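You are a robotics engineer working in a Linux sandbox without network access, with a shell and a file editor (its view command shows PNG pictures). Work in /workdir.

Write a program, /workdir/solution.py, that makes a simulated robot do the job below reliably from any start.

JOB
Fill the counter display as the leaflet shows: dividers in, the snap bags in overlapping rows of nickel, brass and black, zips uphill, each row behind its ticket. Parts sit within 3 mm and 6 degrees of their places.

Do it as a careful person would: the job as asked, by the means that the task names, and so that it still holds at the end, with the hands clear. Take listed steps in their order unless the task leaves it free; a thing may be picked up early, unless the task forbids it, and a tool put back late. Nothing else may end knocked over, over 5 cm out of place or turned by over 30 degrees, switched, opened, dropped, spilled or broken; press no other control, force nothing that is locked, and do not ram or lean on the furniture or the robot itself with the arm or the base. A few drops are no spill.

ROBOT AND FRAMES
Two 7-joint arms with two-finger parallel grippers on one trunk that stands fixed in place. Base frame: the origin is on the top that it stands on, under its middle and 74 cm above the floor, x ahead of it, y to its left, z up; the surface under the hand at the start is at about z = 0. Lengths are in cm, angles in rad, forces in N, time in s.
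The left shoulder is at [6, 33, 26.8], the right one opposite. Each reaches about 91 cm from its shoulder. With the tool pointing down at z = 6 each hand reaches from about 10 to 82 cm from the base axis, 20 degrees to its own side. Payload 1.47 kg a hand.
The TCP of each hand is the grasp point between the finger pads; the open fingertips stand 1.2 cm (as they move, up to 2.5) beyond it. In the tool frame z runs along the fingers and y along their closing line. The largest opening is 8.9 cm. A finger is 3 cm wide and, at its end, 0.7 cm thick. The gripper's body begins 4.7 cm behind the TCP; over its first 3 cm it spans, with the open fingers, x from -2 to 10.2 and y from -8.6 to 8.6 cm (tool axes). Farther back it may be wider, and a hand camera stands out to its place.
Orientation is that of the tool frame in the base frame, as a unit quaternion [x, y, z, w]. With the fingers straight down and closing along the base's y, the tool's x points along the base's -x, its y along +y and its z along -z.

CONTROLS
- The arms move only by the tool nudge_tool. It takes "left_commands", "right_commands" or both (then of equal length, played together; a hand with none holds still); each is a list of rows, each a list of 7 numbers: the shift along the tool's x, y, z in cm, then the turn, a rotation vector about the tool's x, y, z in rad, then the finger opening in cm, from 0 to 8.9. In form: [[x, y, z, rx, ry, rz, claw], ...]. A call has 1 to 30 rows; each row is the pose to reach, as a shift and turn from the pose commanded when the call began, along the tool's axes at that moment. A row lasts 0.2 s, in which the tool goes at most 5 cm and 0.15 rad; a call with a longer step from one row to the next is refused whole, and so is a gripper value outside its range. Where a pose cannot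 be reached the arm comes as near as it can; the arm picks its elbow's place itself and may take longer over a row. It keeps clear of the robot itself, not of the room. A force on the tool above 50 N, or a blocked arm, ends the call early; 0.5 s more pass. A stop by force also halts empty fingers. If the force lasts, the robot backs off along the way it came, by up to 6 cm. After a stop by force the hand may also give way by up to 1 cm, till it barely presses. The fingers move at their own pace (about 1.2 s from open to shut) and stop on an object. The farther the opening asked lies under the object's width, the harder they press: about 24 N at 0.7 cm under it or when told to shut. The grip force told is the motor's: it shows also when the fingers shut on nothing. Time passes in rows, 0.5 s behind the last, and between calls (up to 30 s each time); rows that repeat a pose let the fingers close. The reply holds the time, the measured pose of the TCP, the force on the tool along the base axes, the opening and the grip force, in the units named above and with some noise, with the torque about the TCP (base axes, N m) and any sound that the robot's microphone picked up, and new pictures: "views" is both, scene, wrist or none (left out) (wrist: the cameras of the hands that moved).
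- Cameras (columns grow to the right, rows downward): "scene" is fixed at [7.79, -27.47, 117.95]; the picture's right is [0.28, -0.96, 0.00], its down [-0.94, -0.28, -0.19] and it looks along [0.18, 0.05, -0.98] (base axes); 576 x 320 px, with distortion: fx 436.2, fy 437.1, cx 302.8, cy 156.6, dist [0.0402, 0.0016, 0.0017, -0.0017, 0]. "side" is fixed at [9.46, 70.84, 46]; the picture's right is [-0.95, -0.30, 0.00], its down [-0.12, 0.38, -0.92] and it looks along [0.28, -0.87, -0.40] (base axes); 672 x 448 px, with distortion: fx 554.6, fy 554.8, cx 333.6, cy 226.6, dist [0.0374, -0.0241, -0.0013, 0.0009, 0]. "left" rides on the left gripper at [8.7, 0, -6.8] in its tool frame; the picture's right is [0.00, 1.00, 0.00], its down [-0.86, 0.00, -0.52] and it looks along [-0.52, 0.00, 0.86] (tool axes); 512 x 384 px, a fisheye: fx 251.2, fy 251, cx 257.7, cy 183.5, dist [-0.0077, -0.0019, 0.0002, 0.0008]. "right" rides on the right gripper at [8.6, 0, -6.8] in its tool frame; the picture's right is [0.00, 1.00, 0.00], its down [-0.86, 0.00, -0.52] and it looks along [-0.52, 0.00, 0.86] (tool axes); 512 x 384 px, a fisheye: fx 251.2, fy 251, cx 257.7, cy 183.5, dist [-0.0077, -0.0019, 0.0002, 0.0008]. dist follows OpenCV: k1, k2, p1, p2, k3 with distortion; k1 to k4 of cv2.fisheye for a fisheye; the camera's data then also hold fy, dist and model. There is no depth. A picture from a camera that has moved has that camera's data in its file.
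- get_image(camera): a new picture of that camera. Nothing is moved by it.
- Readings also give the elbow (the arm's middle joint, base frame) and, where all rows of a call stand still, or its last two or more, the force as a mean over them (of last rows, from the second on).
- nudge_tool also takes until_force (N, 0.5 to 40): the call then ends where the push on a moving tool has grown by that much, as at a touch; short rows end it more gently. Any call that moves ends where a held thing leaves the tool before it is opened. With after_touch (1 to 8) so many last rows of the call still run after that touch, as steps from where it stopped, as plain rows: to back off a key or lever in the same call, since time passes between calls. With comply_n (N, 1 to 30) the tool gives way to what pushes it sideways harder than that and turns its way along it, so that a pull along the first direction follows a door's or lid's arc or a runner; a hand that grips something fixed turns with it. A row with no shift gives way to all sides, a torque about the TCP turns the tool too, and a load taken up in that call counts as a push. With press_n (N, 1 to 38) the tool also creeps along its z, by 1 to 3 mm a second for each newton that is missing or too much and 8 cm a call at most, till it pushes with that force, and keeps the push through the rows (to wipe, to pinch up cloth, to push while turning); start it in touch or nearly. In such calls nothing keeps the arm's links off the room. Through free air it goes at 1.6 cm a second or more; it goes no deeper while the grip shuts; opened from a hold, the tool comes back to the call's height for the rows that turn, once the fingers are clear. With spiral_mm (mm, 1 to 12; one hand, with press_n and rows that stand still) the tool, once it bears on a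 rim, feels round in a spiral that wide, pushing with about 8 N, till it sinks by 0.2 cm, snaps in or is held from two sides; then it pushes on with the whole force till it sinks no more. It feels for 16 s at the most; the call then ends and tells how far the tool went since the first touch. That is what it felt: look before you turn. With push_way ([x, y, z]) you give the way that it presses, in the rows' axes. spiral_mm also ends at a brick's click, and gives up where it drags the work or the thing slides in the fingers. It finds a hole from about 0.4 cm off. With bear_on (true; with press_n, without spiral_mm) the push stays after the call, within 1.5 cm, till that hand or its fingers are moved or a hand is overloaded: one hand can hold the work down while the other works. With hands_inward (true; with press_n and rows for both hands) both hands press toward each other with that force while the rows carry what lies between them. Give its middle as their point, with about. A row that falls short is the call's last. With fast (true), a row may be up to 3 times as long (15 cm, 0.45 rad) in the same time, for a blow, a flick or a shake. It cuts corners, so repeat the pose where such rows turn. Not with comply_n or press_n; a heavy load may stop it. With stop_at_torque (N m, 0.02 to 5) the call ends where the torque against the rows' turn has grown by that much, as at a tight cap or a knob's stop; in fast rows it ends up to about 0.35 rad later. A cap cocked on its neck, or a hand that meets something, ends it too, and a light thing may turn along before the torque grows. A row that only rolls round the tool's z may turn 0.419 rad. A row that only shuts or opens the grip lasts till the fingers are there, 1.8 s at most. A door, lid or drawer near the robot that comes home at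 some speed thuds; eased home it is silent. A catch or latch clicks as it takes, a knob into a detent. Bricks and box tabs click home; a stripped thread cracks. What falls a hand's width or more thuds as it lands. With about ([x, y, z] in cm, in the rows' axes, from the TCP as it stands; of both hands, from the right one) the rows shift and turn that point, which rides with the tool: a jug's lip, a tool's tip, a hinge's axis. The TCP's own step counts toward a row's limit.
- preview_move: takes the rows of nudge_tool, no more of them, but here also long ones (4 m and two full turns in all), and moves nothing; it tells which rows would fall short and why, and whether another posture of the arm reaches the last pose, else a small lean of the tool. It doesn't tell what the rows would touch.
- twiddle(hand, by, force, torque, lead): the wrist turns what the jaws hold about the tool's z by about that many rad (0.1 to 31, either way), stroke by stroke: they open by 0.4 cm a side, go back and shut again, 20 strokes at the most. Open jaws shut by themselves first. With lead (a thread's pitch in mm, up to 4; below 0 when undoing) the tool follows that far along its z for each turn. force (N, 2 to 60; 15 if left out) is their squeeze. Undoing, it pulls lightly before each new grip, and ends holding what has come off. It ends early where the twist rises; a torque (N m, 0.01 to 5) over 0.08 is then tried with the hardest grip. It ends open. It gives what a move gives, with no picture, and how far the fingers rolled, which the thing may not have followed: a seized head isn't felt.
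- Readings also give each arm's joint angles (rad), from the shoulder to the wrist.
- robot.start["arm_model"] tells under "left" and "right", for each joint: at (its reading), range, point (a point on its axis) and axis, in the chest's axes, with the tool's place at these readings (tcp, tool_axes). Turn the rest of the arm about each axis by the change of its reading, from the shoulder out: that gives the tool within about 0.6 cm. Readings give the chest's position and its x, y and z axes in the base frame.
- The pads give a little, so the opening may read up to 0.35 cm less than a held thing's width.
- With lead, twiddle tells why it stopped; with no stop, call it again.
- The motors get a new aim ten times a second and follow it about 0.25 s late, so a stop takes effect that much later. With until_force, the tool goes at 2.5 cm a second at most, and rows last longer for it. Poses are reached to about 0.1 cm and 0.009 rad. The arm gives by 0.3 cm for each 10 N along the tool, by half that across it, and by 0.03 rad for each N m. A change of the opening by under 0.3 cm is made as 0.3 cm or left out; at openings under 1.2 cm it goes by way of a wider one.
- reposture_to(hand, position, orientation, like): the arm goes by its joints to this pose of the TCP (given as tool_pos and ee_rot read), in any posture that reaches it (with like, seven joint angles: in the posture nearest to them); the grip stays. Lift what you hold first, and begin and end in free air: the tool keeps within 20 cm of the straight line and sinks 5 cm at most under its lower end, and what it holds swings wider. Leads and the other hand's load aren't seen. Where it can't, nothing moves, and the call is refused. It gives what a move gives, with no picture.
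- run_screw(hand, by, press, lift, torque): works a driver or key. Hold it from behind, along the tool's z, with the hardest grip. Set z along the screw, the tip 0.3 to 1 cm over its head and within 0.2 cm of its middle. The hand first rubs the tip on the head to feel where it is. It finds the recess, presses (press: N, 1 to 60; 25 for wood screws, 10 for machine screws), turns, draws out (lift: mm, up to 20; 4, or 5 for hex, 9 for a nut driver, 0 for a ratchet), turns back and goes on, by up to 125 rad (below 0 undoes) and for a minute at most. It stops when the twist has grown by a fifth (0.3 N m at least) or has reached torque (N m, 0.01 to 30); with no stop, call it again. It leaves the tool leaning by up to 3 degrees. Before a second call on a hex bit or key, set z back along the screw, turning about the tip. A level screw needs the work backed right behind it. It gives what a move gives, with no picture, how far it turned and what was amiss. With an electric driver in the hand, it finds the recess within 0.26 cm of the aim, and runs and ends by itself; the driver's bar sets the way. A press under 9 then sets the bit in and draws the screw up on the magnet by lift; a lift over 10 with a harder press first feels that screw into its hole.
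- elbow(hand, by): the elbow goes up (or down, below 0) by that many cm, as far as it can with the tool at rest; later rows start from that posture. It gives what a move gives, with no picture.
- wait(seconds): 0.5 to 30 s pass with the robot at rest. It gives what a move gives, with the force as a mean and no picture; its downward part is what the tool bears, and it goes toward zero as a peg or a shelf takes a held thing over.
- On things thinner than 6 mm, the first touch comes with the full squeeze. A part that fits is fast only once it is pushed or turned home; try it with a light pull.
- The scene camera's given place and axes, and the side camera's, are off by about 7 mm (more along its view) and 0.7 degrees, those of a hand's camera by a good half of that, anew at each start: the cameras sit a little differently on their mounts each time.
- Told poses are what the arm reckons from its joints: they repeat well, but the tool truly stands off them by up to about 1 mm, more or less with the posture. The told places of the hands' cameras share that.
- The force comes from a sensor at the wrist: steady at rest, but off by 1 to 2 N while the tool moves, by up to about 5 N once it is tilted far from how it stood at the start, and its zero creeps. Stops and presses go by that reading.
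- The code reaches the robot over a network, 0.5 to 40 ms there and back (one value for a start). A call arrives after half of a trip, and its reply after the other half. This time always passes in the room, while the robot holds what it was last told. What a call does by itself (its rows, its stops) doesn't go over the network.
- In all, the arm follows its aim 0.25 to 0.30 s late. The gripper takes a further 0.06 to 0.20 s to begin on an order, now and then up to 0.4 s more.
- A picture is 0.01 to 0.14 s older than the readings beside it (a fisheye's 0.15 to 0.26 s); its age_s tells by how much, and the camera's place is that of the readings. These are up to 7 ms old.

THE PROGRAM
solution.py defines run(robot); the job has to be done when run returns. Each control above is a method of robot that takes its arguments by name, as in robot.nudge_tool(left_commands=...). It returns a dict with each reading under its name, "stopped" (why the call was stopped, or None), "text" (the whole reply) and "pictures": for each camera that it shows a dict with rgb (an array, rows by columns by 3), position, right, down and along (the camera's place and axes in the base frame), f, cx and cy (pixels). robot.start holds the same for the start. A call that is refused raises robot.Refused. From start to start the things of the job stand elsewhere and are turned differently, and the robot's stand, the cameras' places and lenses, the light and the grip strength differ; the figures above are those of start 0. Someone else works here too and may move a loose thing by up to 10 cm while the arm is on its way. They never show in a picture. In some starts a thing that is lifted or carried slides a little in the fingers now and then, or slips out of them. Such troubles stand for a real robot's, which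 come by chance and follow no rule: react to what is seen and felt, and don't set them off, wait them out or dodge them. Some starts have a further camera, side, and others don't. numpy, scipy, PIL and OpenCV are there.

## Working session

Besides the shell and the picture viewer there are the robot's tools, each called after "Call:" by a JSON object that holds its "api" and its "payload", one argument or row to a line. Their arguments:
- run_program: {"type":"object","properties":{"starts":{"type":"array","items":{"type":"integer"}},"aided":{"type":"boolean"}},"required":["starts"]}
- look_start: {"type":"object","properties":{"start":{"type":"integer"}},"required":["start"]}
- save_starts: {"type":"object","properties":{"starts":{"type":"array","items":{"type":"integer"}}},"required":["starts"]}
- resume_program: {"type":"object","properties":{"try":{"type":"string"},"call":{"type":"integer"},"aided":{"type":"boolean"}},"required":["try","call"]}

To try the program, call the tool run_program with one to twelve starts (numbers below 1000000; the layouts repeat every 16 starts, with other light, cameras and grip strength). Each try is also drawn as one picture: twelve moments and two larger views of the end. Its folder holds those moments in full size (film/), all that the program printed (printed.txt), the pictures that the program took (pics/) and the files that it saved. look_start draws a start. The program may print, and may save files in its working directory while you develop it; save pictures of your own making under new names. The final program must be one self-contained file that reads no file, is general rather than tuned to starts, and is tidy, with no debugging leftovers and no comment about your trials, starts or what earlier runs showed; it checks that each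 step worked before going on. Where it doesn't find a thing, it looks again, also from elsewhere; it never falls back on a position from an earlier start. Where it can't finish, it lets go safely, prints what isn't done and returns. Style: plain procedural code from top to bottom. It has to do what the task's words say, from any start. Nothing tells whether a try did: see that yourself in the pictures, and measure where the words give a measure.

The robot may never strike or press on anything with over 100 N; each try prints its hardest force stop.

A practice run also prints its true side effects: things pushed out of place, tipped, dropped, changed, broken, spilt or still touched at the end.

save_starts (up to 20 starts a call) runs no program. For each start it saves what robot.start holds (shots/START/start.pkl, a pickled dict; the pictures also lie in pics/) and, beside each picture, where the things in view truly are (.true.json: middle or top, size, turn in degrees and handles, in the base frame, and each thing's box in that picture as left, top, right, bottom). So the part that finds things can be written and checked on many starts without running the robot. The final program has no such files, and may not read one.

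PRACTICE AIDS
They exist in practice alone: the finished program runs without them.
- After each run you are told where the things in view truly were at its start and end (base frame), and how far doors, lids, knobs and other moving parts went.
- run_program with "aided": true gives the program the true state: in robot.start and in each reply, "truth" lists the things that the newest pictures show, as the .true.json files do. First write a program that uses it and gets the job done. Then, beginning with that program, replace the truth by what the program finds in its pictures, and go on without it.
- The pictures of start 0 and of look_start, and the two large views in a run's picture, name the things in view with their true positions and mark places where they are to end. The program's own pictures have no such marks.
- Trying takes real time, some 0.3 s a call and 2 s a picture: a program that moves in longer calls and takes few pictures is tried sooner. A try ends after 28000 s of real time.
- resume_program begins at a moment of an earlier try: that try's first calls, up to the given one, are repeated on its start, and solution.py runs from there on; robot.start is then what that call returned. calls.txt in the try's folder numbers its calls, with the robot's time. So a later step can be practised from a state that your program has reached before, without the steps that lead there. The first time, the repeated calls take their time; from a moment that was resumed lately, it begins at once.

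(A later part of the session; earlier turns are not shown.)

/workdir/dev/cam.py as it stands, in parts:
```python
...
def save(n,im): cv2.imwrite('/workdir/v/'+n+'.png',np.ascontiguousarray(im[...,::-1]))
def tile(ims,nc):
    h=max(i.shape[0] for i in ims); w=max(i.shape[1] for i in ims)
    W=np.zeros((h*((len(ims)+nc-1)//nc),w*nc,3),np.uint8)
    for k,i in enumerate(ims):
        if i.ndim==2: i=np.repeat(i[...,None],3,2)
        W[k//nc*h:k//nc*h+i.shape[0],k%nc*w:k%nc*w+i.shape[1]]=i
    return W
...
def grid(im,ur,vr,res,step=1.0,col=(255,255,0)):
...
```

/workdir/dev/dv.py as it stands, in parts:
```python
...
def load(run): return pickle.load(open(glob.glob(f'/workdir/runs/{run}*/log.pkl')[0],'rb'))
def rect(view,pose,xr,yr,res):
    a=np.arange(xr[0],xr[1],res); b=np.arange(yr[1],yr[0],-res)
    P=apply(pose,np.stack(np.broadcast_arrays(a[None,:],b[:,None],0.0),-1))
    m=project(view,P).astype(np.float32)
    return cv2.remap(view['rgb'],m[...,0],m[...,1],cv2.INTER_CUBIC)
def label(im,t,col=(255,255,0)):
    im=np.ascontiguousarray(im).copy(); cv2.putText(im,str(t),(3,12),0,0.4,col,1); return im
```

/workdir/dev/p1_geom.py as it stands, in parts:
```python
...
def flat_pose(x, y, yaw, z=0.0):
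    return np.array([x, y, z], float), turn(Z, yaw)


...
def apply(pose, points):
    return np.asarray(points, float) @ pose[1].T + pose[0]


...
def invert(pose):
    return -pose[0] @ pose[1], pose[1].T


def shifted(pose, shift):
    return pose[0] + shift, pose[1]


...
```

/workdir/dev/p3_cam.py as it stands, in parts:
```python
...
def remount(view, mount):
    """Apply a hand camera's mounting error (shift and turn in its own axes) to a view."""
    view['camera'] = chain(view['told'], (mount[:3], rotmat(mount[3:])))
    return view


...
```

```bash
cd /workdir/dev; cat p5_job.py dbg.py dv.py build.sh
```

```text
# ---------------------------------------------------------------- looking around

SWEEP = ((0, 0), (4, 28), (4, -28), (-14, 36), (-14, -36), (18, -34), (18, 30), (-16, 0), (0, 52), (0, -52))
HOVER = 7.5


def look_any(st, target, distance, headings=None, pitch=-0.45):
    return (look(st, st['main'], target, distance, headings, pitch)
            or look(st, other(st['main']), target, distance, headings, pitch))


def sweep(st, distance, offsets=SWEEP):
    """Pictures of the table around the display, one after the other."""
    for offset in offsets:
        view = look_any(st, st['display'][0] + [*offset, 0], distance)
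        if view:
            yield view


def find_display(st):
    """Find the display roughly with the fixed camera, then exactly from above. Returns that view."""
    for attempt in range(3):
        scene = make_view(st['robot'].get_image(camera='scene')['pictures']['scene'])
        found = search([scene], DISPLAY_PATTERN, flat_pose(40, 0, 0), (40, 100), 0.7, degrees(0, 175, 5), (), 2, 15)
        places = [pose[0] for score, pose in found if score > 0.15]
        if attempt == 2:
            places += [np.array([32.0, y, 0]) for y in (0, -25, 25, -50, 50, -75, 75)]
        for place in places:
            st['main'] = min(HANDS, key=lambda h: apart(place, st['arms'][h]['base']))
            view = look(st, st['main'], place, 42)
            st['display'] = view and spot_display(st, view, place)
            if st['display']:
                return view
        take_over(st, HANDS[attempt % 2])
        park(st, HANDS[attempt % 2])
    raise Unfinished('the display is nowhere to be seen')


def survey(st):
    """Map the table from high up, then calibrate the working hand's camera on the display."""
    for hand in HANDS:
        rise(st, hand, HIGH)
    first = find_display(st)
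    sightings = [(first, st['display'])]
    st['display'] = level(st['display'])
    st['views'] = [first, *sweep(st, 44, SWEEP[1:3])]
    beyond = flat_pose(65, st['display'][0][1], 0)
    for score, rough in search(st['views'], LEAFLET_PATTERN, beyond, (25, 90), 0.7, degrees(-150, -30, 3), (), 2, 35):
        note('leaflet %.2f' % score, rough[0], np.degrees(yaw_of(rough[1])))  #dbg
        if score > 0.55:
            exact = search(st['views'], LEAFLET_PATTERN, rough, 2, 0.25, degrees(-4, 4, 1))[0][1]
            st['leaflets'].append(placed(exact, LEAFLET))
    st['surveyed'] = True
    for quarter in range(4):
        headings = yaw_of(st['display'][1]) + quarter * np.pi / 2 + np.array([-0.4, 0.4])
        view = look(st, st['main'], st['display'][0] + 2 * Z, 25, headings, -0.1)
        pose = view and spot_display(st, view, st['display'][0])
        if pose:
            st['views'].append(view)
            sightings.append((view, pose))
    newest = sightings[-1][1]
    calibrate(st, st['main'], [s for s in sightings if apart(s[1][0], newest[0]) < 1.5])
    note('calibrated', len(sightings), st['mount'][st['main']], st['display'][0], np.degrees(yaw_of(st['display'][1])))  #dbg
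    for view in st['views']:
        remount(view, st['mount'][view['hand']])


def is_loose(st, pose):
    """Whether a place lies on the open table."""
    local = apply(invert(st['display']), pose[0])
    return (abs(local[0]) > 13 or abs(local[1]) > 12) and clearance(pose[0][None] + Z, tall_solids(st)) > 0.3


def candidates(st, part, views, centre, reach, cell):
    found = search(views, part['pattern'], flat_pose(*centre[:2], 0), reach, cell, part['yaws'], tall_solids(st), 14)
    return [(score, pose) for score, pose in found if score > 0.42 and is_loose(st, pose)]


def guesses(st, part):
    """Likely places of a part: from the pictures at hand first, then from new ones."""
    for view in [None, *SWEEP]:
        views = st['views'] if view is None else list(sweep(st, 34, [view]))
        if not views:
            continue
        centre, reach = (st['display'][0], (36, 60)) if view is None else (views[0]['camera'][0], 26)
        found = candidates(st, part, views, centre, reach, 0.2)
        found = [(score - 0.3 * wrong_finish(part, views, pose), pose) for score, pose in found
                 if view or all(clearance(pose[0][None] + Z, [gone]) > 0.8 for gone in st['emptied'])]
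        note('guesses', part['name'], view, ['%.2f (%.0f,%.0f)' % (s, *p[0][:2]) for s, p in found])  #dbg
        for score, pose in sorted(found, key=lambda f: -f[0])[:3]:
            if score > 0.42:
                yield pose


def refine(st, part, view, rough, reach):
    """A standing or lying part's exact pose near a rough one, or None if it isn't there."""
    if part['kind'] == 'bag':
        score, pose = fit_pile(view, part, rough, reach, 12)
        note('  pile %.2f' % score, pose[0], truth_error(part, pose))  #dbg
        return pose if score > 0.3 else None
    score, rough = search([view], part['pattern'], rough, reach, 0.1, degrees(-6, 6, 1))[0]
    pose, share, count = fit(view, rough, part['edges'], (6, 4, 2), (0.5, 0.5, 0.03, 0.002, 0.002, 0.05))
    note('  plate %.2f %.2f %d' % (score, share, count), pose[0], truth_error(part, pose))  #dbg
    return level(pose) if score > 0.4 and share > 0.6 and count >= 3 else None


def inspect(st, part, guess):
    """Look closely at a likely place. Returns the part's pose, with a bag's zip toward +y, or None."""
    axis = yaw_of(guess[1]) + (np.pi / 2 if part['kind'] == 'bag' else 0)
    distance, slants = (18, (0, 0.8, -0.8)) if part['kind'] == 'bag' else (21, (0.35, -0.35))
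    headings = [axis + half + slant for half in (0, np.pi) for slant in slants]
    for _ in range(3):
        view = look_any(st, guess[0] + Z, distance, headings) or look_any(st, guess[0] + Z, distance + 7)
        if view is None:
            return None
        found = candidates(st, part, [view], guess[0], 13, 0.2)
        found = sorted((apart(pose[0], guess[0]) / 40 - score, k) for k, (score, pose) in enumerate(found)
                       if not wrong_finish(part, [view], pose)), found
        pose = next(filter(None, (refine(st, part, view, found[1][k][1], 0.6) for _, k in found[0][:3])), None)
        if pose is None or part['kind'] != 'bag':
            return pose
        ahead, behind = flap(view, pose), flap(view, turned(pose, np.pi))
        note('  flap %.3f %.3f shine %.2f' % (ahead, behind, shine([view], pose, PILE_INSIDE, outline(3.1, 3.7, 1.0, 0.8))))  #dbg
        if max(ahead, behind) > 0.012 and max(ahead, behind) > 2.5 * min(ahead, behind):
            return pose if ahead > behind else turned(pose, np.pi)
        used = np.arctan2(-view['tool'][1][1, 0], -view['tool'][1][0, 0])
        guess, headings = pose, [h for h in headings if abs(wrap(h - used)) > 0.1]
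    return None


def track_display(st, view, blockers=()):
    """Bring the display's pose up to date from a picture. Returns whether the picture showed it."""
    pose, share = fit_display(st, view, st['display'], (7, 4, 2), FLAT, blockers)
    if share < 0.65:
        pose = spot_display(st, view, st['display'][0], blockers)
    note('  display %.2f' % share, pose and pose[0], pose and np.degrees(rotvec(pose[1])))  #dbg
    if pose:
        st['display'] = pose
    return pose is not None


# ---------------------------------------------------------------- picking and placing

def camera_height(pose):
    return apply(pose, [10.2, 0, -5.9])[2]


def reach_for(st, hand, pose, gap, floor):
    """Postures in which the hand can come straight down to the pose."""
    if camera_height(pose) < floor:
        return []
    return postures(st, hand, [shifted(pose, HOVER * Z), pose], gap, tall_solids(st))


def choose(st, part, source, targets, hand, grips):
    """The easiest (cost, grip, postures at the source, target) that takes a part from its place to a target."""
    best = None
    for penalty, grip in sorted(grips, key=lambda g: g[0]):
        if best and penalty > best[0]:
            break
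        picks = reach_for(st, hand, chain(source, grip), part['open'], 6.2 if part['kind'] == 'bag' else 5.3)
        for extra, target in targets if picks else []:
            puts = reach_for(st, hand, chain(chain(st['display'], target), grip), part['width'] + 0.7, 5.3)
            for pick, put in ((a, b) for a in picks for b in puts):
                cost = penalty + extra + pick[0] + put[0] + effort(pick[1], put[1])
                if best is None or cost < best[0]:
                    best = cost, grip, [pick] + [(p[0] + 1, *p[1:]) for p in picks if p is not pick], target
    return best


def check_hold(st, part, view, hold):
    """The part's pose in the hand as the picture shows it, or None if it is gone."""
    expected = chain(view['tool'], hold)
    if part['kind'] == 'bag':
        if abs(view['gap'] - part['width']) > 0.4:
            return None
        score, pose = fit_pile(view, part, expected, (0.1, 1.5), 0)
        shift = apply(invert(expected), pose[0])
        note('  held %.2f' % score, shift, view['gap'])  #dbg
        return chain(hold, (shift * Y, np.eye(3))) if score > 0.15 else hold
    pose, share, count = fit(view, expected, part['held edges'], (9, 5, 3), (0.3, 0.2, 0.03, 0.003, 0.003, 0.02))
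    note('  held %.2f %d' % (share, count), chain(invert(expected), pose)[0], np.degrees(rotvec(chain(invert(expected), pose)[1])), view['gap'])  #dbg
    return chain(invert(view['tool']), pose) if share > 0.6 and count >= 2 else None


def pick(st, part, hand, source, grip, options):
    """Grasp and lift a part. Returns its pose in the hand, or None."""
    set_gap(st, hand, part['open'])
    if not travel(st, hand, shifted(chain(source, grip), HOVER * Z), options):
        return None
    source = refine(st, part, snap(st, hand), source, 1.0)
    if source is None:
        return None
    at = chain(source, grip)
    above = shifted(at, 2.3 * Z)
    if slide(st, hand, above, until_force=8) or slide(st, hand, at, 0.5, until_force=5):
        rise(st, hand, at[0][2] + HOVER)
        return None
    gap = set_gap(st, hand, part['shut'])
    note('  gripped', gap, st['now'][hand + '_grip_force'], st['now'][hand + '_contact_force'])  #dbg
    if abs(gap - part['width']) > 0.4:
        set_gap(st, hand, part['open'])
        rise(st, hand, at[0][2] + HOVER)
        return None
    st['emptied'].append(placed(source, part['solid']))
    st['load'] = hand
    slide(st, hand, shifted(at, 2 * Z), 0.5)
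    slide(st, hand, shifted(at, (HOVER + 0.5) * Z))
    return check_hold(st, part, snap(st, hand), invert(grip))


def hover_over(st, part, hand, hold, target, height):
    """Picture the display and the held part together and set the part above its target. Returns the new hold."""
    view = snap(st, hand)
    hold = check_hold(st, part, view, hold)
    if hold is None or not track_display(st, view, [placed(chain(view['tool'], hold), part['solid'])]):
        return None
    goal = shifted(chain(chain(st['display'], target), invert(hold)), height * Z)
    note('  correct', chain(invert(st['aim'][hand]), goal)[0], np.degrees(rotvec(chain(invert(st['aim'][hand]), goal)[1])))  #dbg
    slide(st, hand, goal, 1.5)
    return hold


def lay_bag(st, part, hand, hold, target):
    hold = hover_over(st, part, hand, hold, target, 4.5)
    if hold is None:
        return False
    at = chain(chain(st['display'], target), invert(hold))
    stopped = slide(st, hand, at, 0.5, until_force=4)
    note('  laid', stopped and stopped[:40], st['aim'][hand][0][2] - at[0][2], st['now'][hand + '_contact_force'])  #dbg
    if st['aim'][hand][0][2] - at[0][2] > 0.8:
        return False
    set_gap(st, hand, part['width'] + 0.65)
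    note('  opened', st['now'][hand + '_contact_force'])  #dbg
    return True


def insert(st, part, hand, hold, target):
    for _ in range(3):
        hold = hold and hover_over(st, part, hand, hold, target, part['entry'] + 0.4)
    if hold is None:
        return False
    at = chain(chain(st['display'], target), invert(hold))
    lowest = apply(at, hand_points(part['width']))[:, 2].min()
    at = shifted(at, max(0.0, 3.45 - lowest) * Z)
    for shift in [(0, 0), (0, 0.07), (0, -0.07), (0.15, 0), (-0.15, 0), (0, 0.14), (0, -0.14)]:
        goal = shifted(at, chain(st['display'], target)[1] @ [*shift, 0])
        slide(st, hand, shifted(goal, (st['aim'][hand][0][2] - goal[0][2]) * Z), 0.5)
        stopped = slide(st, hand, goal, 0.2, until_force=3)
        short = st['aim'][hand][0][2] - goal[0][2]
        note('  insert', shift, stopped and stopped[:40], 'short %.2f' % short, st['now'][hand + '_contact_force'], st['now'][hand + '_torque'])  #dbg
        if short < 0.3:
            set_gap(st, hand, 1.4)
            return True
        slide(st, hand, shifted(st['aim'][hand], 0.35 * Z), 0.5)
    return False


def deliver(st, part, hand, hold, target):
    at = chain(chain(st['display'], target), invert(hold))
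    options = reach_for(st, hand, at, part['width'] + 0.7, 0)
    if not travel(st, hand, shifted(at, HOVER * Z), options, [apply(hold, part['points'])]):
        return False
    if not (lay_bag if part['kind'] == 'bag' else insert)(st, part, hand, hold, target):
        return False
    st['load'] = None
    slide(st, hand, shifted(st['aim'][hand], 2.5 * Z), 0.8)
    rise(st, hand, at[0][2] + HOVER + 1)
    return True


def misfit(st, part, view, spot):
    """How far a part sits from its spot in the display: sideways, lengthways and turned."""
    expected = chain(st['display'], spot)
    if part['kind'] == 'bag':
        score, pose = fit_pile(view, part, expected, 1.2, 14)
    else:
        pose, score, _ = fit(view, expected, part['edges'], (6, 4, 2), (0.3, 0.3, 0.3, 0.01, 0.02, 0.03))
    shift, rot = chain(invert(expected), pose)
    note('  misfit %.2f' % score, shift, np.degrees(rotvec(rot)), 'TRUE', truth_in_display(part, spot))  #dbg
    return score, shift, rot


def fill(st, part, spots, lead=0.0):
    """Fetch a part and put it on one of the spots, given as (cost, pose in the display's frame)."""
    targets = [(cost, chain(spot, (lead * Y, np.eye(3)))) for cost, spot in spots]
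    for guess in guesses(st, part):
        for _ in range(3):
            set_gap(st, st['main'], 6.8)
            source = inspect(st, part, guess)
            if source is None:
                break
            if part['kind'] == 'ticket' and source[1][:, 1] @ source[0] < 0:
                source = turned(source, np.pi)
            guess, hand = source, st['main']
            plan = choose(st, part, source, targets, hand, part['grips'])
            note(part['name'], 'at', source[0], 'plan', plan and (round(plan[0], 2), plan[1][1][:, 2], plan[2][0][1]), 't', st['now']['time_s'])  #dbg
            if plan is None:
                break
            _, grip, options, target = plan
            hold = pick(st, part, hand, source, grip, options)
            if hold is None:
                if st['load']:
                    raise Unfinished('lost at the lift')
                continue
            if not deliver(st, part, hand, hold, target):
                raise Unfinished('not delivered')
            spot = chain(target, (-lead * Y, np.eye(3)))
            st['done'].append((part, spot))
            view = snap(st, hand)
            track_display(st, view)
            misfit(st, part, view, spot)
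            return
    raise Unfinished(f"no {part['name']} can be found and reached")


def bag_spot(finish, tier):
    rot = turn(X, SLOPE)
    return np.array([LANE_X[finish], RAMP_Y[tier], FLOOR_Z]) + rot @ [0, 3.95, 0.12], rot


def begin(robot):
    start = robot.start
    st = {'robot': robot, 'now': start, 'arms': {h: read_arm(start, h) for h in HANDS}, 'leaflets': [], 'done': [],
          'emptied': [], 'surveyed': False, 'working': None, 'load': None, 'gap': dict.fromkeys(HANDS, 8.9),
          'mount': {h: np.zeros(6) for h in HANDS}}
    st['aim'] = {h: pose_now(st, h) for h in HANDS}
    st['lens'] = {h: chain(invert(st['aim'][h]), make_view(start['pictures'][h])['told']) for h in HANDS}
    st['stand'] = stand_solids(st)
    return st


def run(robot):
    st = begin(robot)
    watch(st)  #dbg
    try:
        survey(st)
        for _ in range(2):
            free = [x for x in (-SLOT_X, SLOT_X) if all(abs(spot[0][0] - x) > 1 for _, spot in st['done'])]
            fill(st, divider(), [(0, flat_pose(x, 0.88, yaw)) for x in free for yaw in (np.pi / 2, -np.pi / 2)])
        for tier in (2, 1, 0):
            for finish in FINISHES:
                fill(st, bag(finish), [(0, bag_spot(finish, tier))], 0.45)
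        for finish in FINISHES:
            fill(st, ticket(finish), [(4 * half, flat_pose(LANE_X[finish], POCKET_Y, half * np.pi)) for half in (0, 1)])
        park(st, st['working'])
    except Unfinished as reason:
        print('Not finished:', reason)
    finally:  #dbg
        finish_log(st)  #dbg


import pickle, time
np.set_printoptions(suppress=True, linewidth=220, precision=2, floatmode='fixed')
LOG = []; TR = {'last': [], 'all': {}, 'st': None}; OUT = []
def note(*a):
    st = TR['st']
    OUT.append('[%d|%.0f] ' % (len(LOG) - 1, st['now']['time_s'] if st else 0) + ' '.join(str(x) for x in a))
    open('notes.txt', 'a').write(OUT[-1] + '\n')
def truth_pose(t):
    return flat_pose(*t['centre'][:2], np.radians(t['yaw']), t['centre'][2])
def _match(part):
    key = {'divider': 'row divider', 'bag': '%s snap bag' % part['finish'], 'ticket': '%s ticket' % part['finish']}[part['kind']]
    return [t for t in TR['last'] if t['name'] == key]
def truth_error(part, pose):
    T = _match(part)
    if not T: return ''
    t = min(T, key=lambda t: apart(t['centre'], pose[0])); P = truth_pose(t)
    if part['kind'] == 'divider': P = turned(P, np.pi / 2)
    d = chain(invert(P), pose)
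    return 'err %s %.1f' % (d[0][:2], np.degrees(wrap(yaw_of(d[1]), np.pi)))
def truth_in_display(part, spot):
    T = _match(part); D = [t for t in TR['last'] if t['name'] == 'counter display']
    if not T or not D: return ''
    D = level(truth_pose(D[0]))
    if abs(wrap(yaw_of(D[1]) - yaw_of(TR['st']['display'][1]))) < 0.02: D = flat_pose(*D[0][:2], yaw_of(TR['st']['display'][1]))
    t = min(T, key=lambda t: apart(apply(invert(D), t['centre']), spot[0])); d = chain(invert(D), truth_pose(t))
    return '%s yaw %.0f tilt %s' % (d[0], np.degrees(yaw_of(d[1])), t['tilt'])
def watch(st):
    TR['st'] = st; robot = st['robot']; TR['t0'] = time.time()
    def wrapm(name):
        f = getattr(robot, name)
        def g(**k):
            try: r = f(**k)
            except robot.Refused as e:
                note('REFUSED', name, str(e)[:60], joints_now(st, k['hand']) if 'hand' in k else '', np.array(k.get('like', [])), np.array(k.get('position', []))); raise
            if r.get('stopped') and 'as was asked' not in r['stopped']: note('STOP', name, r['stopped'][:200])
            for l in r.get('text', '').split('\n'):
                if ('short' in l and name != 'preview_move') or 'sound' in l.lower() or 'hear' in l.lower(): note('TEXT', l[:200])
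            if name == 'get_image' and 'truth' in r: TR['last'] = r['truth']
            return r
        setattr(robot, name, g)
    for n in ('nudge_tool', 'reposture_to', 'get_image', 'wait', 'preview_move'): wrapm(n)
_snap = snap
def snap(st, hand):
    v = _snap(st, hand)
    LOG.append(dict(view={k: x for k, x in v.items()}, truth=TR['last'], told_tool=pose_now(st, hand), t=st['now']['time_s'], joints=joints_now(st, hand), display=st.get('display')))
    return v
def finish_log(st):
    keep = {k: v for k, v in st.items() if k not in ('robot', 'now', 'views')}
    pickle.dump(LOG, open('log.pkl', 'wb')); pickle.dump(keep, open('st.pkl', 'wb'))
    print('real %.0f s, %d pictures, %d done' % (time.time() - TR['t0'], len(LOG), len(st['done'])))
import pickle,sys,glob,os,time
for f in ('p1_geom','p2_arm','p3_cam','p4_see','p5_job'):
    if os.path.exists(f'/workdir/dev/{f}.py'): exec(compile(open(f'/workdir/dev/{f}.py').read(),f,'exec'))
def note(*a): print(*a)
def truth_error(*a): return ""
truth_in_display=truth_error
from cam import save,tile,up
np.set_printoptions(suppress=True,linewidth=200,precision=3)
def load(run): return pickle.load(open(glob.glob(f'/workdir/runs/{run}*/log.pkl')[0],'rb'))
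def rect(view,pose,xr,yr,res):
    a=np.arange(xr[0],xr[1],res); b=np.arange(yr[1],yr[0],-res)
    P=apply(pose,np.stack(np.broadcast_arrays(a[None,:],b[:,None],0.0),-1))
    m=project(view,P).astype(np.float32)
    return cv2.remap(view['rgb'],m[...,0],m[...,1],cv2.INTER_CUBIC)
def label(im,t,col=(255,255,0)):
    im=np.ascontiguousarray(im).copy(); cv2.putText(im,str(t),(3,12),0,0.4,col,1); return im
#!/bin/bash
cd /workdir/dev
if [ "$1" = final ]; then cat p1_geom.py p2_arm.py p3_cam.py p4_see.py p5_job.py | grep -v '#dbg$' > ../solution.py
else cat p1_geom.py p2_arm.py p3_cam.py p4_see.py p5_job.py dbg.py $2 > ../solution.py; fi
python3 -c "import ast;src=open('/workdir/solution.py').read();exec(compile(src,'s','exec'),{})" && wc -l ../solution.py
```

```bash
cd /workdir; ls runs/011_start9 runs/011_start9/pics runs/011_start9/film; cat runs/011_start9/calls.txt | tail -50; cat dev/cam.py | tail -25
```

```text
runs/011_start9:
calls.txt
film
film.png
log.pkl
notes.txt
pics
printed.txt
solution.py
st.pkl

runs/011_start9/film:
00_0s.png
01_2s.png
02_18s.png
03_23s.png
04_29s.png
05_41s.png
06_47s.png
07_59s.png
08_65s.png
09_70s.png
10_81s.png
11_84s.png

runs/011_start9/pics:
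000_left.json
000_left.png
000_right.json
000_right.png
000_scene.json
000_scene.png
000_side.json
000_side.png
003_scene.json
003_scene.png
009_right.json
009_right.png
012_right.json
012_right.png
016_right.json
016_right.png
020_right.json
020_right.png
024_right.json
024_right.png
028_right.json
028_right.png
031_right.json
031_right.png
036_right.json
036_right.png
041_right.json
041_right.png
049_right.json
049_right.png
053_right.json
053_right.png
056_right.json
056_right.png
059_right.json
059_right.png
23 35.1 s get_image
24 37.1 s reposture_to
25 38.1 s wait
26 38.1 s get_image
27 40.9 s nudge_tool
28 42.5 s reposture_to
29 43.5 s wait
30 43.6 s get_image
31 45.3 s nudge_tool
32 46.9 s reposture_to
33 47.9 s wait
34 47.9 s get_image
35 50.6 s nudge_tool
36 52.2 s nudge_tool
37 53.5 s nudge_tool
38 54.9 s nudge_tool
39 55.8 s nudge_tool
40 56.8 s wait
41 56.8 s get_image
42 58.8 s reposture_to
43 59.8 s wait
44 59.8 s get_image
45 60.8 s nudge_tool
46 61.9 s wait
47 61.9 s get_image
48 62.7 s nudge_tool
49 63.7 s wait
50 63.7 s get_image
51 64.5 s nudge_tool
52 65.3 s nudge_tool
53 66.4 s nudge_tool
54 67.2 s nudge_tool
55 67.9 s nudge_tool
56 69.5 s nudge_tool
57 70.2 s nudge_tool
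58 71.0 s nudge_tool
59 72.3 s nudge_tool
60 73.0 s nudge_tool
61 73.8 s nudge_tool
62 75.2 s nudge_tool
63 75.9 s nudge_tool
64 76.7 s nudge_tool
65 77.8 s nudge_tool
66 78.6 s nudge_tool
67 79.3 s nudge_tool
68 80.6 s nudge_tool
69 81.4 s nudge_tool
70 82.1 s nudge_tool
71 83.4 s nudge_tool
72 84.2 s nudge_tool
    W=np.zeros((h*((len(ims)+nc-1)//nc),w*nc,3),np.uint8)
    for k,i in enumerate(ims):
        if i.ndim==2: i=np.repeat(i[...,None],3,2)
        W[k//nc*h:k//nc*h+i.shape[0],k%nc*w:k%nc*w+i.shape[1]]=i
    return W
def up(im,f): return cv2.resize(im,None,fx=f,fy=f,interpolation=cv2.INTER_CUBIC)
def ray(c,px):
    px=np.asarray(px,float)
    x=(px[...,0]-c['cx'])/c['f']; y=(px[...,1]-c['cy'])/c['fy']; k=c['dist']
    rd=np.hypot(x,y)+1e-12; th=rd.copy()
    for _ in range(6):
        t2=th*th; th=rd/(1+t2*(k[0]+t2*(k[1]+t2*(k[2]+t2*k[3]))))
    q=np.stack([np.sin(th)*x/rd,np.sin(th)*y/rd,np.cos(th)],-1)
    return q@np.stack([c['right'],c['down'],c['along']])
def grid(im,ur,vr,res,step=1.0,col=(255,255,0)):
    im=np.ascontiguousarray(im).copy()
    for a in np.arange(np.ceil(ur[0]/step)*step,ur[1],step):
        x=int(round((a-ur[0])/res)); cv2.line(im,(x,0),(x,8),col,1); cv2.putText(im,'%g'%a,(x-8,22),0,0.4,col,1)
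        for b in np.arange(np.ceil(vr[0]/step)*step,vr[1],step):
            y=int(round((vr[1]-b)/res)); cv2.circle(im,(x,y),1,(255,0,0),-1)
    for b in np.arange(np.ceil(vr[0]/step)*step,vr[1],step):
        y=int(round((vr[1]-b)/res)); cv2.line(im,(0,y),(8,y),col,1); cv2.putText(im,'%g'%b,(10,y+4),0,0.4,col,1)
    return im
def frame(yaw):
    a=np.radians(yaw); return np.array([np.cos(a),np.sin(a),0]),np.array([-np.sin(a),np.cos(a),0]),np.array([0,0,1.])
```

```bash
cd /workdir/dev; cat > a1.py <<'E'
exec(open('dv.py').read())
L=load('011')
ims=[]
for i in (9,10,11,12):
    v=L[i]['view']; print(i, v['tool'][0], L[i]['told_tool'][0], v['gap'])
    for t in L[i]['truth']:
        if t['name'] in('row divider','counter display'): print('   ',t)
    ims.append(label(v['rgb'],i))
save(tile(ims,2),'a1')
E
python3 a1.py
```

```text
9 [ 40.879 -45.883  13.8  ] [ 40.84 -45.89  13.79] 0.29
    {'name': 'counter display', 'centre': [33.8, -19.4, 2.3], 'size': [25.0, 22.7, 4.6], 'yaw': -88.0, 'tilt': 0, 'foot_top_z': [0.0, 4.6]}
    {'name': 'row divider', 'centre': [40.8, -45.8, 9.3], 'size': [0.3, 20.0, 4.6], 'yaw': 4.0, 'tilt': 0, 'foot_top_z': [7.0, 11.6]}
    {'name': 'row divider', 'centre': [44.4, -45.6, 2.7], 'size': [0.3, 20.0, 4.6], 'yaw': 4.0, 'tilt': 0, 'foot_top_z': [0.4, 5.0]}
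10 [ 34.672 -15.201  13.3  ] [ 34.69 -15.2   13.32] 0.29
    {'name': 'counter display', 'centre': [33.8, -19.4, 2.3], 'size': [25.0, 22.7, 4.6], 'yaw': -88.0, 'tilt': 0, 'foot_top_z': [0.0, 4.6]}
    {'name': 'row divider', 'centre': [34.6, -15.2, 8.8], 'size': [0.3, 20.0, 4.6], 'yaw': 92.0, 'tilt': 0, 'foot_top_z': [6.5, 11.2]}
    {'name': 'row divider', 'centre': [44.4, -45.6, 2.7], 'size': [0.3, 20.0, 4.6], 'yaw': 4.0, 'tilt': 0, 'foot_top_z': [0.4, 5.0]}
11 [ 34.691 -15.216  10.483] [ 34.49 -15.18  10.62] 0.29
    {'name': 'counter display', 'centre': [33.8, -19.4, 2.3], 'size': [25.0, 22.7, 4.6], 'yaw': -88.0, 'tilt': 0, 'foot_top_z': [0.0, 4.6]}
    {'name': 'row divider', 'centre': [34.5, -15.2, 6.2], 'size': [0.3, 20.0, 4.6], 'yaw': 92.0, 'tilt': 3, 'foot_top_z': [3.3, 9.0]}
    {'name': 'row divider', 'centre': [44.4, -45.6, 2.7], 'size': [0.3, 20.0, 4.6], 'yaw': 4.0, 'tilt': 0, 'foot_top_z': [0.4, 5.0]}
12 [ 34.763 -15.2    10.39 ] [ 34.6  -15.23  10.5 ] 0.32
    {'name': 'counter display', 'centre': [33.9, -19.3, 2.3], 'size': [25.0, 22.7, 4.6], 'yaw': -88.0, 'tilt': 0, 'foot_top_z': [0.0, 4.6]}
    {'name': 'row divider', 'centre': [34.7, -15.3, 6.1], 'size': [0.3, 20.0, 4.6], 'yaw': 93.0, 'tilt': 4, 'foot_top_z': [3.1, 9.1]}
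    {'name': 'row divider', 'centre': [44.4, -45.6, 2.7], 'size': [0.3, 20.0, 4.6], 'yaw': 4.0, 'tilt': 0, 'foot_top_z': [0.4, 5.0]}Traceback (most recent call last):
  File "/workdir/dev/a1.py", line 9, in <module>
    save(tile(ims,2),'a1')
    ~~~~^^^^^^^^^^^^^^^^^^
  File "/workdir/dev/cam.py", line 21, in save
    def save(n,im): cv2.imwrite('/workdir/v/'+n+'.png',np.ascontiguousarray(im[...,::-1]))
                                ~~~~~~~~~~~~~^~
numpy._core._exceptions._UFuncNoLoopError: ufunc 'add' did not contain a loop with signature matching types (dtype('<U11'), dtype('uint8')) -> None
```

```bash
cd /workdir/dev; sed -i "s/save(tile(ims,2),'a1')/save('a1',tile(ims,2))/" a1.py; sed -i 's/for i in (9,10,11,12)/for i in (8,9,10,12)/' a1.py; python3 a1.py | head -4; sed -n 30,42p ../runs/011_start9/calls.txt
```

```text
8 [ 40.971 -45.976  13.3  ] [ 41.01 -45.97  13.32] 2.0
    {'name': 'counter display', 'centre': [33.8, -19.4, 2.3], 'size': [25.0, 22.7, 4.6], 'yaw': -88.0, 'tilt': 0, 'foot_top_z': [0.0, 4.6]}
    {'name': 'row divider', 'centre': [40.9, -45.8, 2.7], 'size': [0.3, 20.0, 4.6], 'yaw': 4.0, 'tilt': 0, 'foot_top_z': [0.4, 5.0]}
    {'name': 'row divider', 'centre': [44.5, -45.5, 2.7], 'size': [0.3, 20.0, 4.6], 'yaw': 4.0, 'tilt': 0, 'foot_top_z': [0.4, 5.0]}
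30 43.6 s get_image
31 45.3 s nudge_tool
32 46.9 s reposture_to
33 47.9 s wait
34 47.9 s get_image
35 50.6 s nudge_tool
36 52.2 s nudge_tool
37 53.5 s nudge_tool
38 54.9 s nudge_tool
39 55.8 s nudge_tool
40 56.8 s wait
41 56.8 s get_image
42 58.8 s reposture_to
```

View /workdir/v/a1.png

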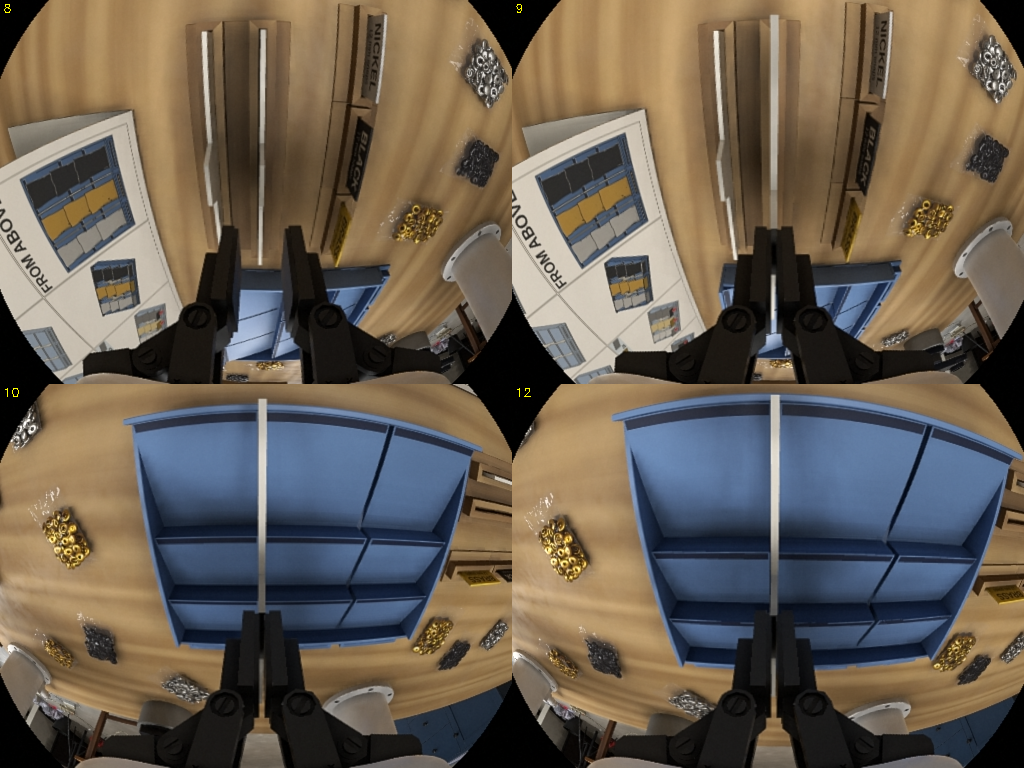

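View /workdir/runs/011_start9/film.png

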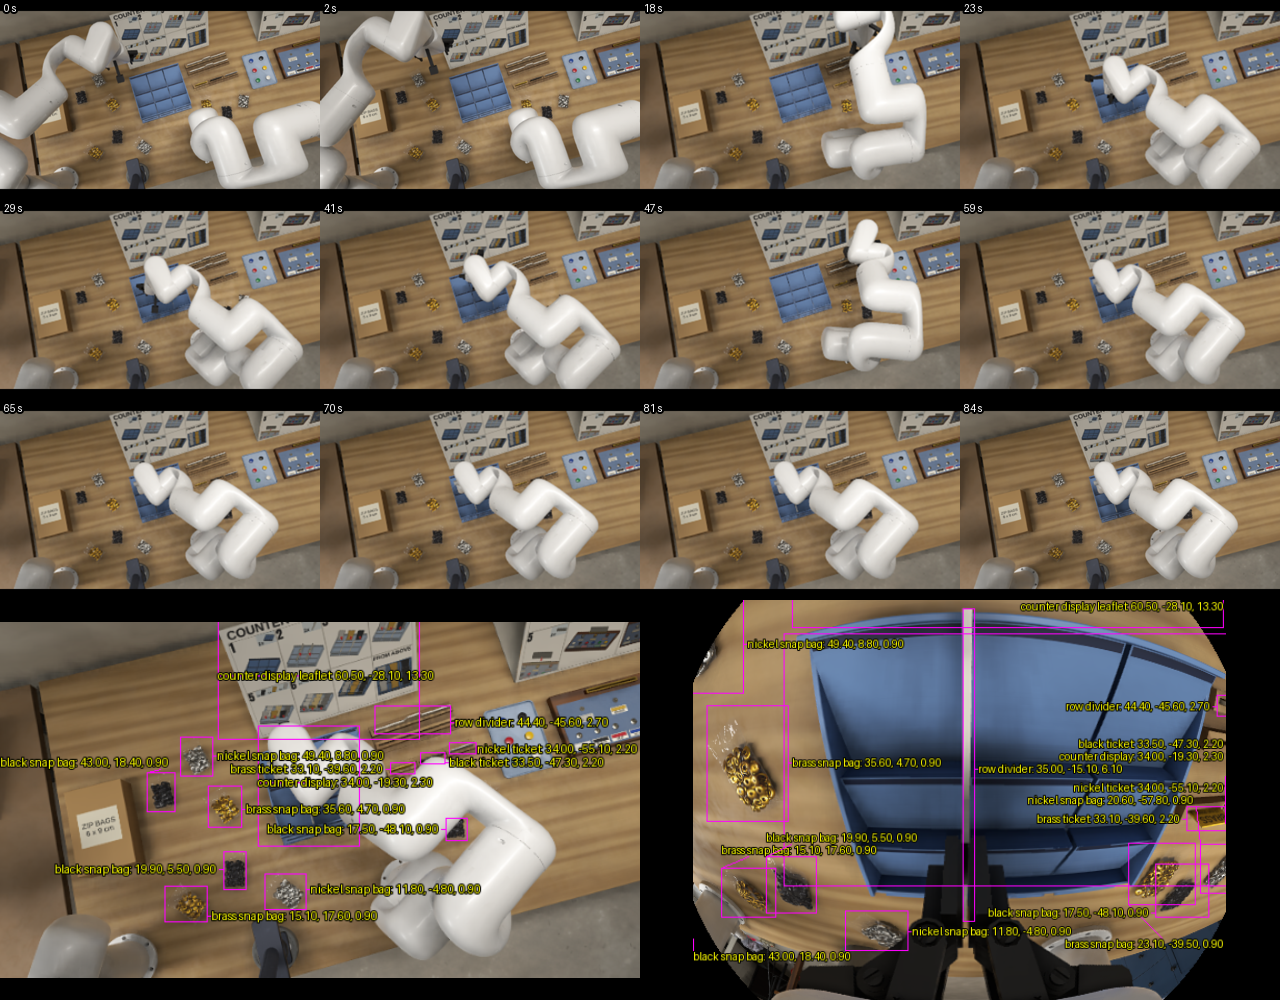

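```bash
cd /workdir/dev; cat > a2.py <<'E'
exec(open('dv.py').read())
from cam import grid
L=load('011')
S=pickle.load(open('../runs/011_start9/st.pkl','rb'))
D=flat_pose(33.81,-19.40,np.radians(-87.66))
ims=[]
for i in (3,4,5,6,10,11):
    v=L[i]['view']; remount(v,S['mount']['right'])
    print(i,apply(invert(D),v['camera'][0]))
    im=rect(v,shifted(D,4.55*Z),(-7,-1),(8.5,12.5),0.012)
    ims.append(label(grid(im,(-7,-1),(8.5,12.5),0.012,0.5),i))
save('a2',tile(ims,2))
E
python3 a2.py
```

```text
3 [-10.37    3.812  23.899]
4 [ -4.434 -10.261  23.899]
5 [ 9.524  4.085 23.899]
6 [ 3.704  9.748 23.899]
10 [-4.237  9.688 19.337]
11 [-4.223  9.697 16.532]
```

View /workdir/v/a2.png

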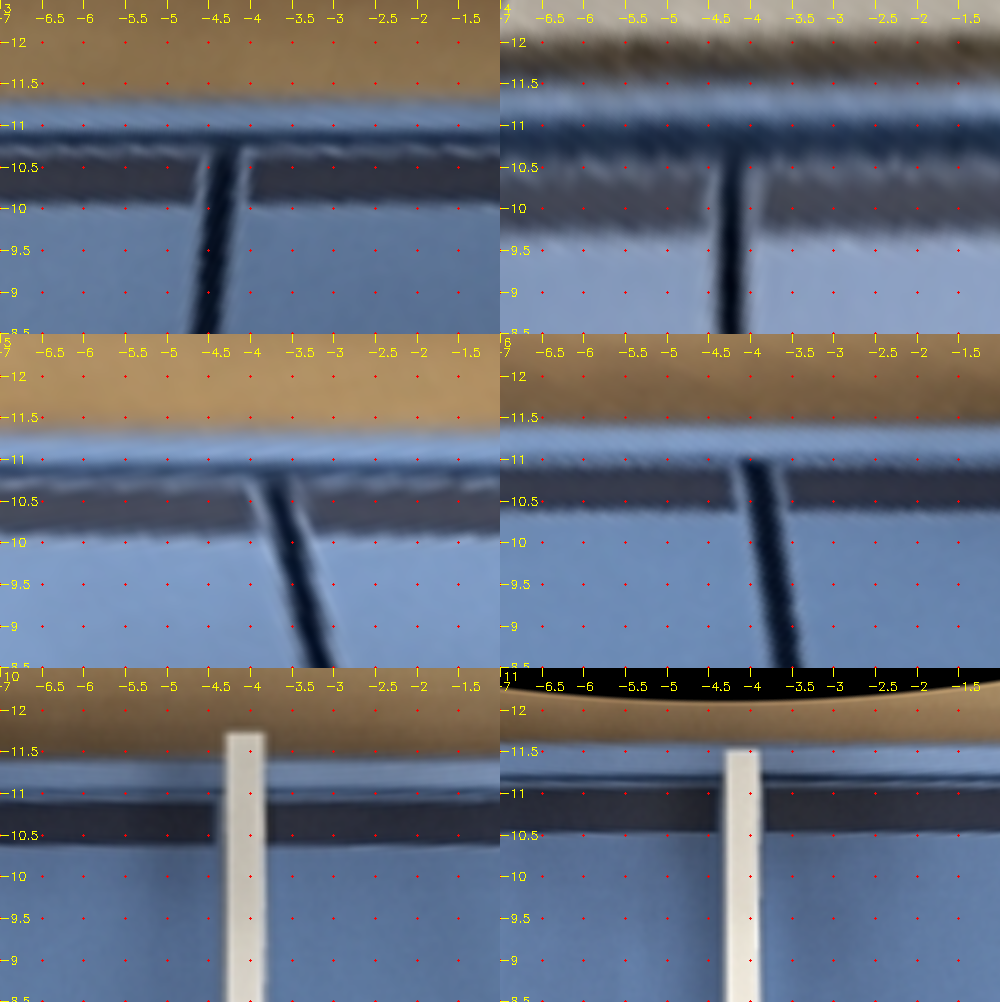

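```bash
cd /workdir/dev; sed -i 's/shifted(D,4.55\*Z),(-7,-1),(8.5,12.5)/shifted(D,3.25*Z),(-7,-1),(-11.5,-7.5)/; s/grid(im,(-7,-1),(8.5,12.5)/grid(im,(-7,-1),(-11.5,-7.5)/; s/(3,4,5,6,10,11)/(3,4,5,6)/' a2.py; python3 a2.py
```

```text
3 [-10.37    3.812  23.899]
4 [ -4.434 -10.261  23.899]
5 [ 9.524  4.085 23.899]
6 [ 3.704  9.748 23.899]
```

View /workdir/v/a2.png

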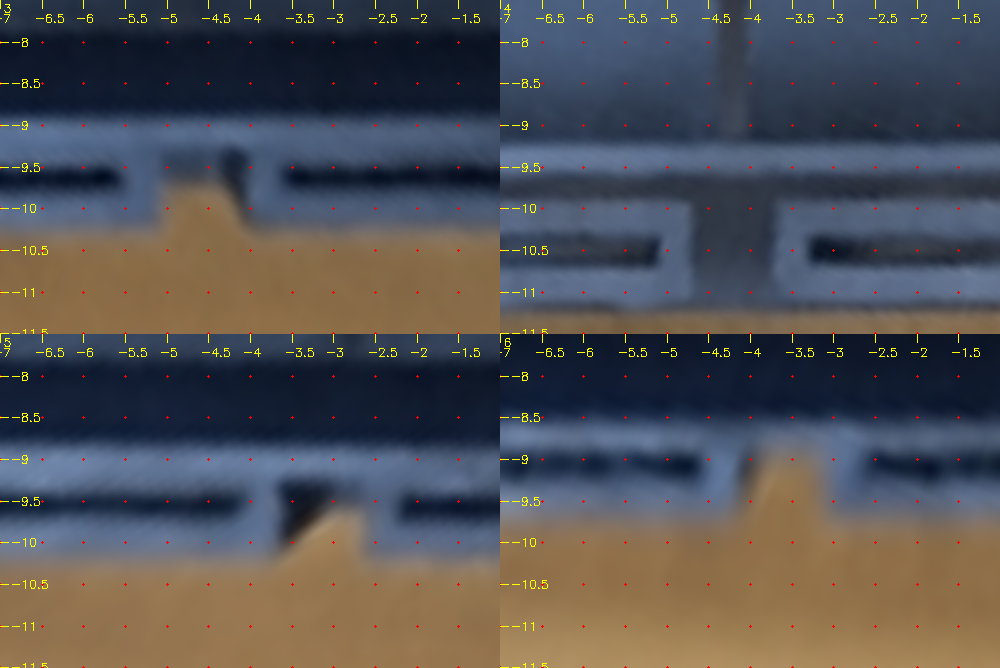

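```bash
cd /workdir/dev; cat > a3.py <<'E'
exec(open('dv.py').read())
L=load('011')
ims=[]
for i in (8,9,10,11,12):
    v=L[i]['view']
    im=v['rgb'][:,262-30:262+30]
    ims.append(label(cv2.resize(im,None,fx=3.3,fy=2.6,interpolation=cv2.INTER_CUBIC),i))
save('a3',tile(ims,5))
E
python3 a3.py
```

```text
(no output)
```

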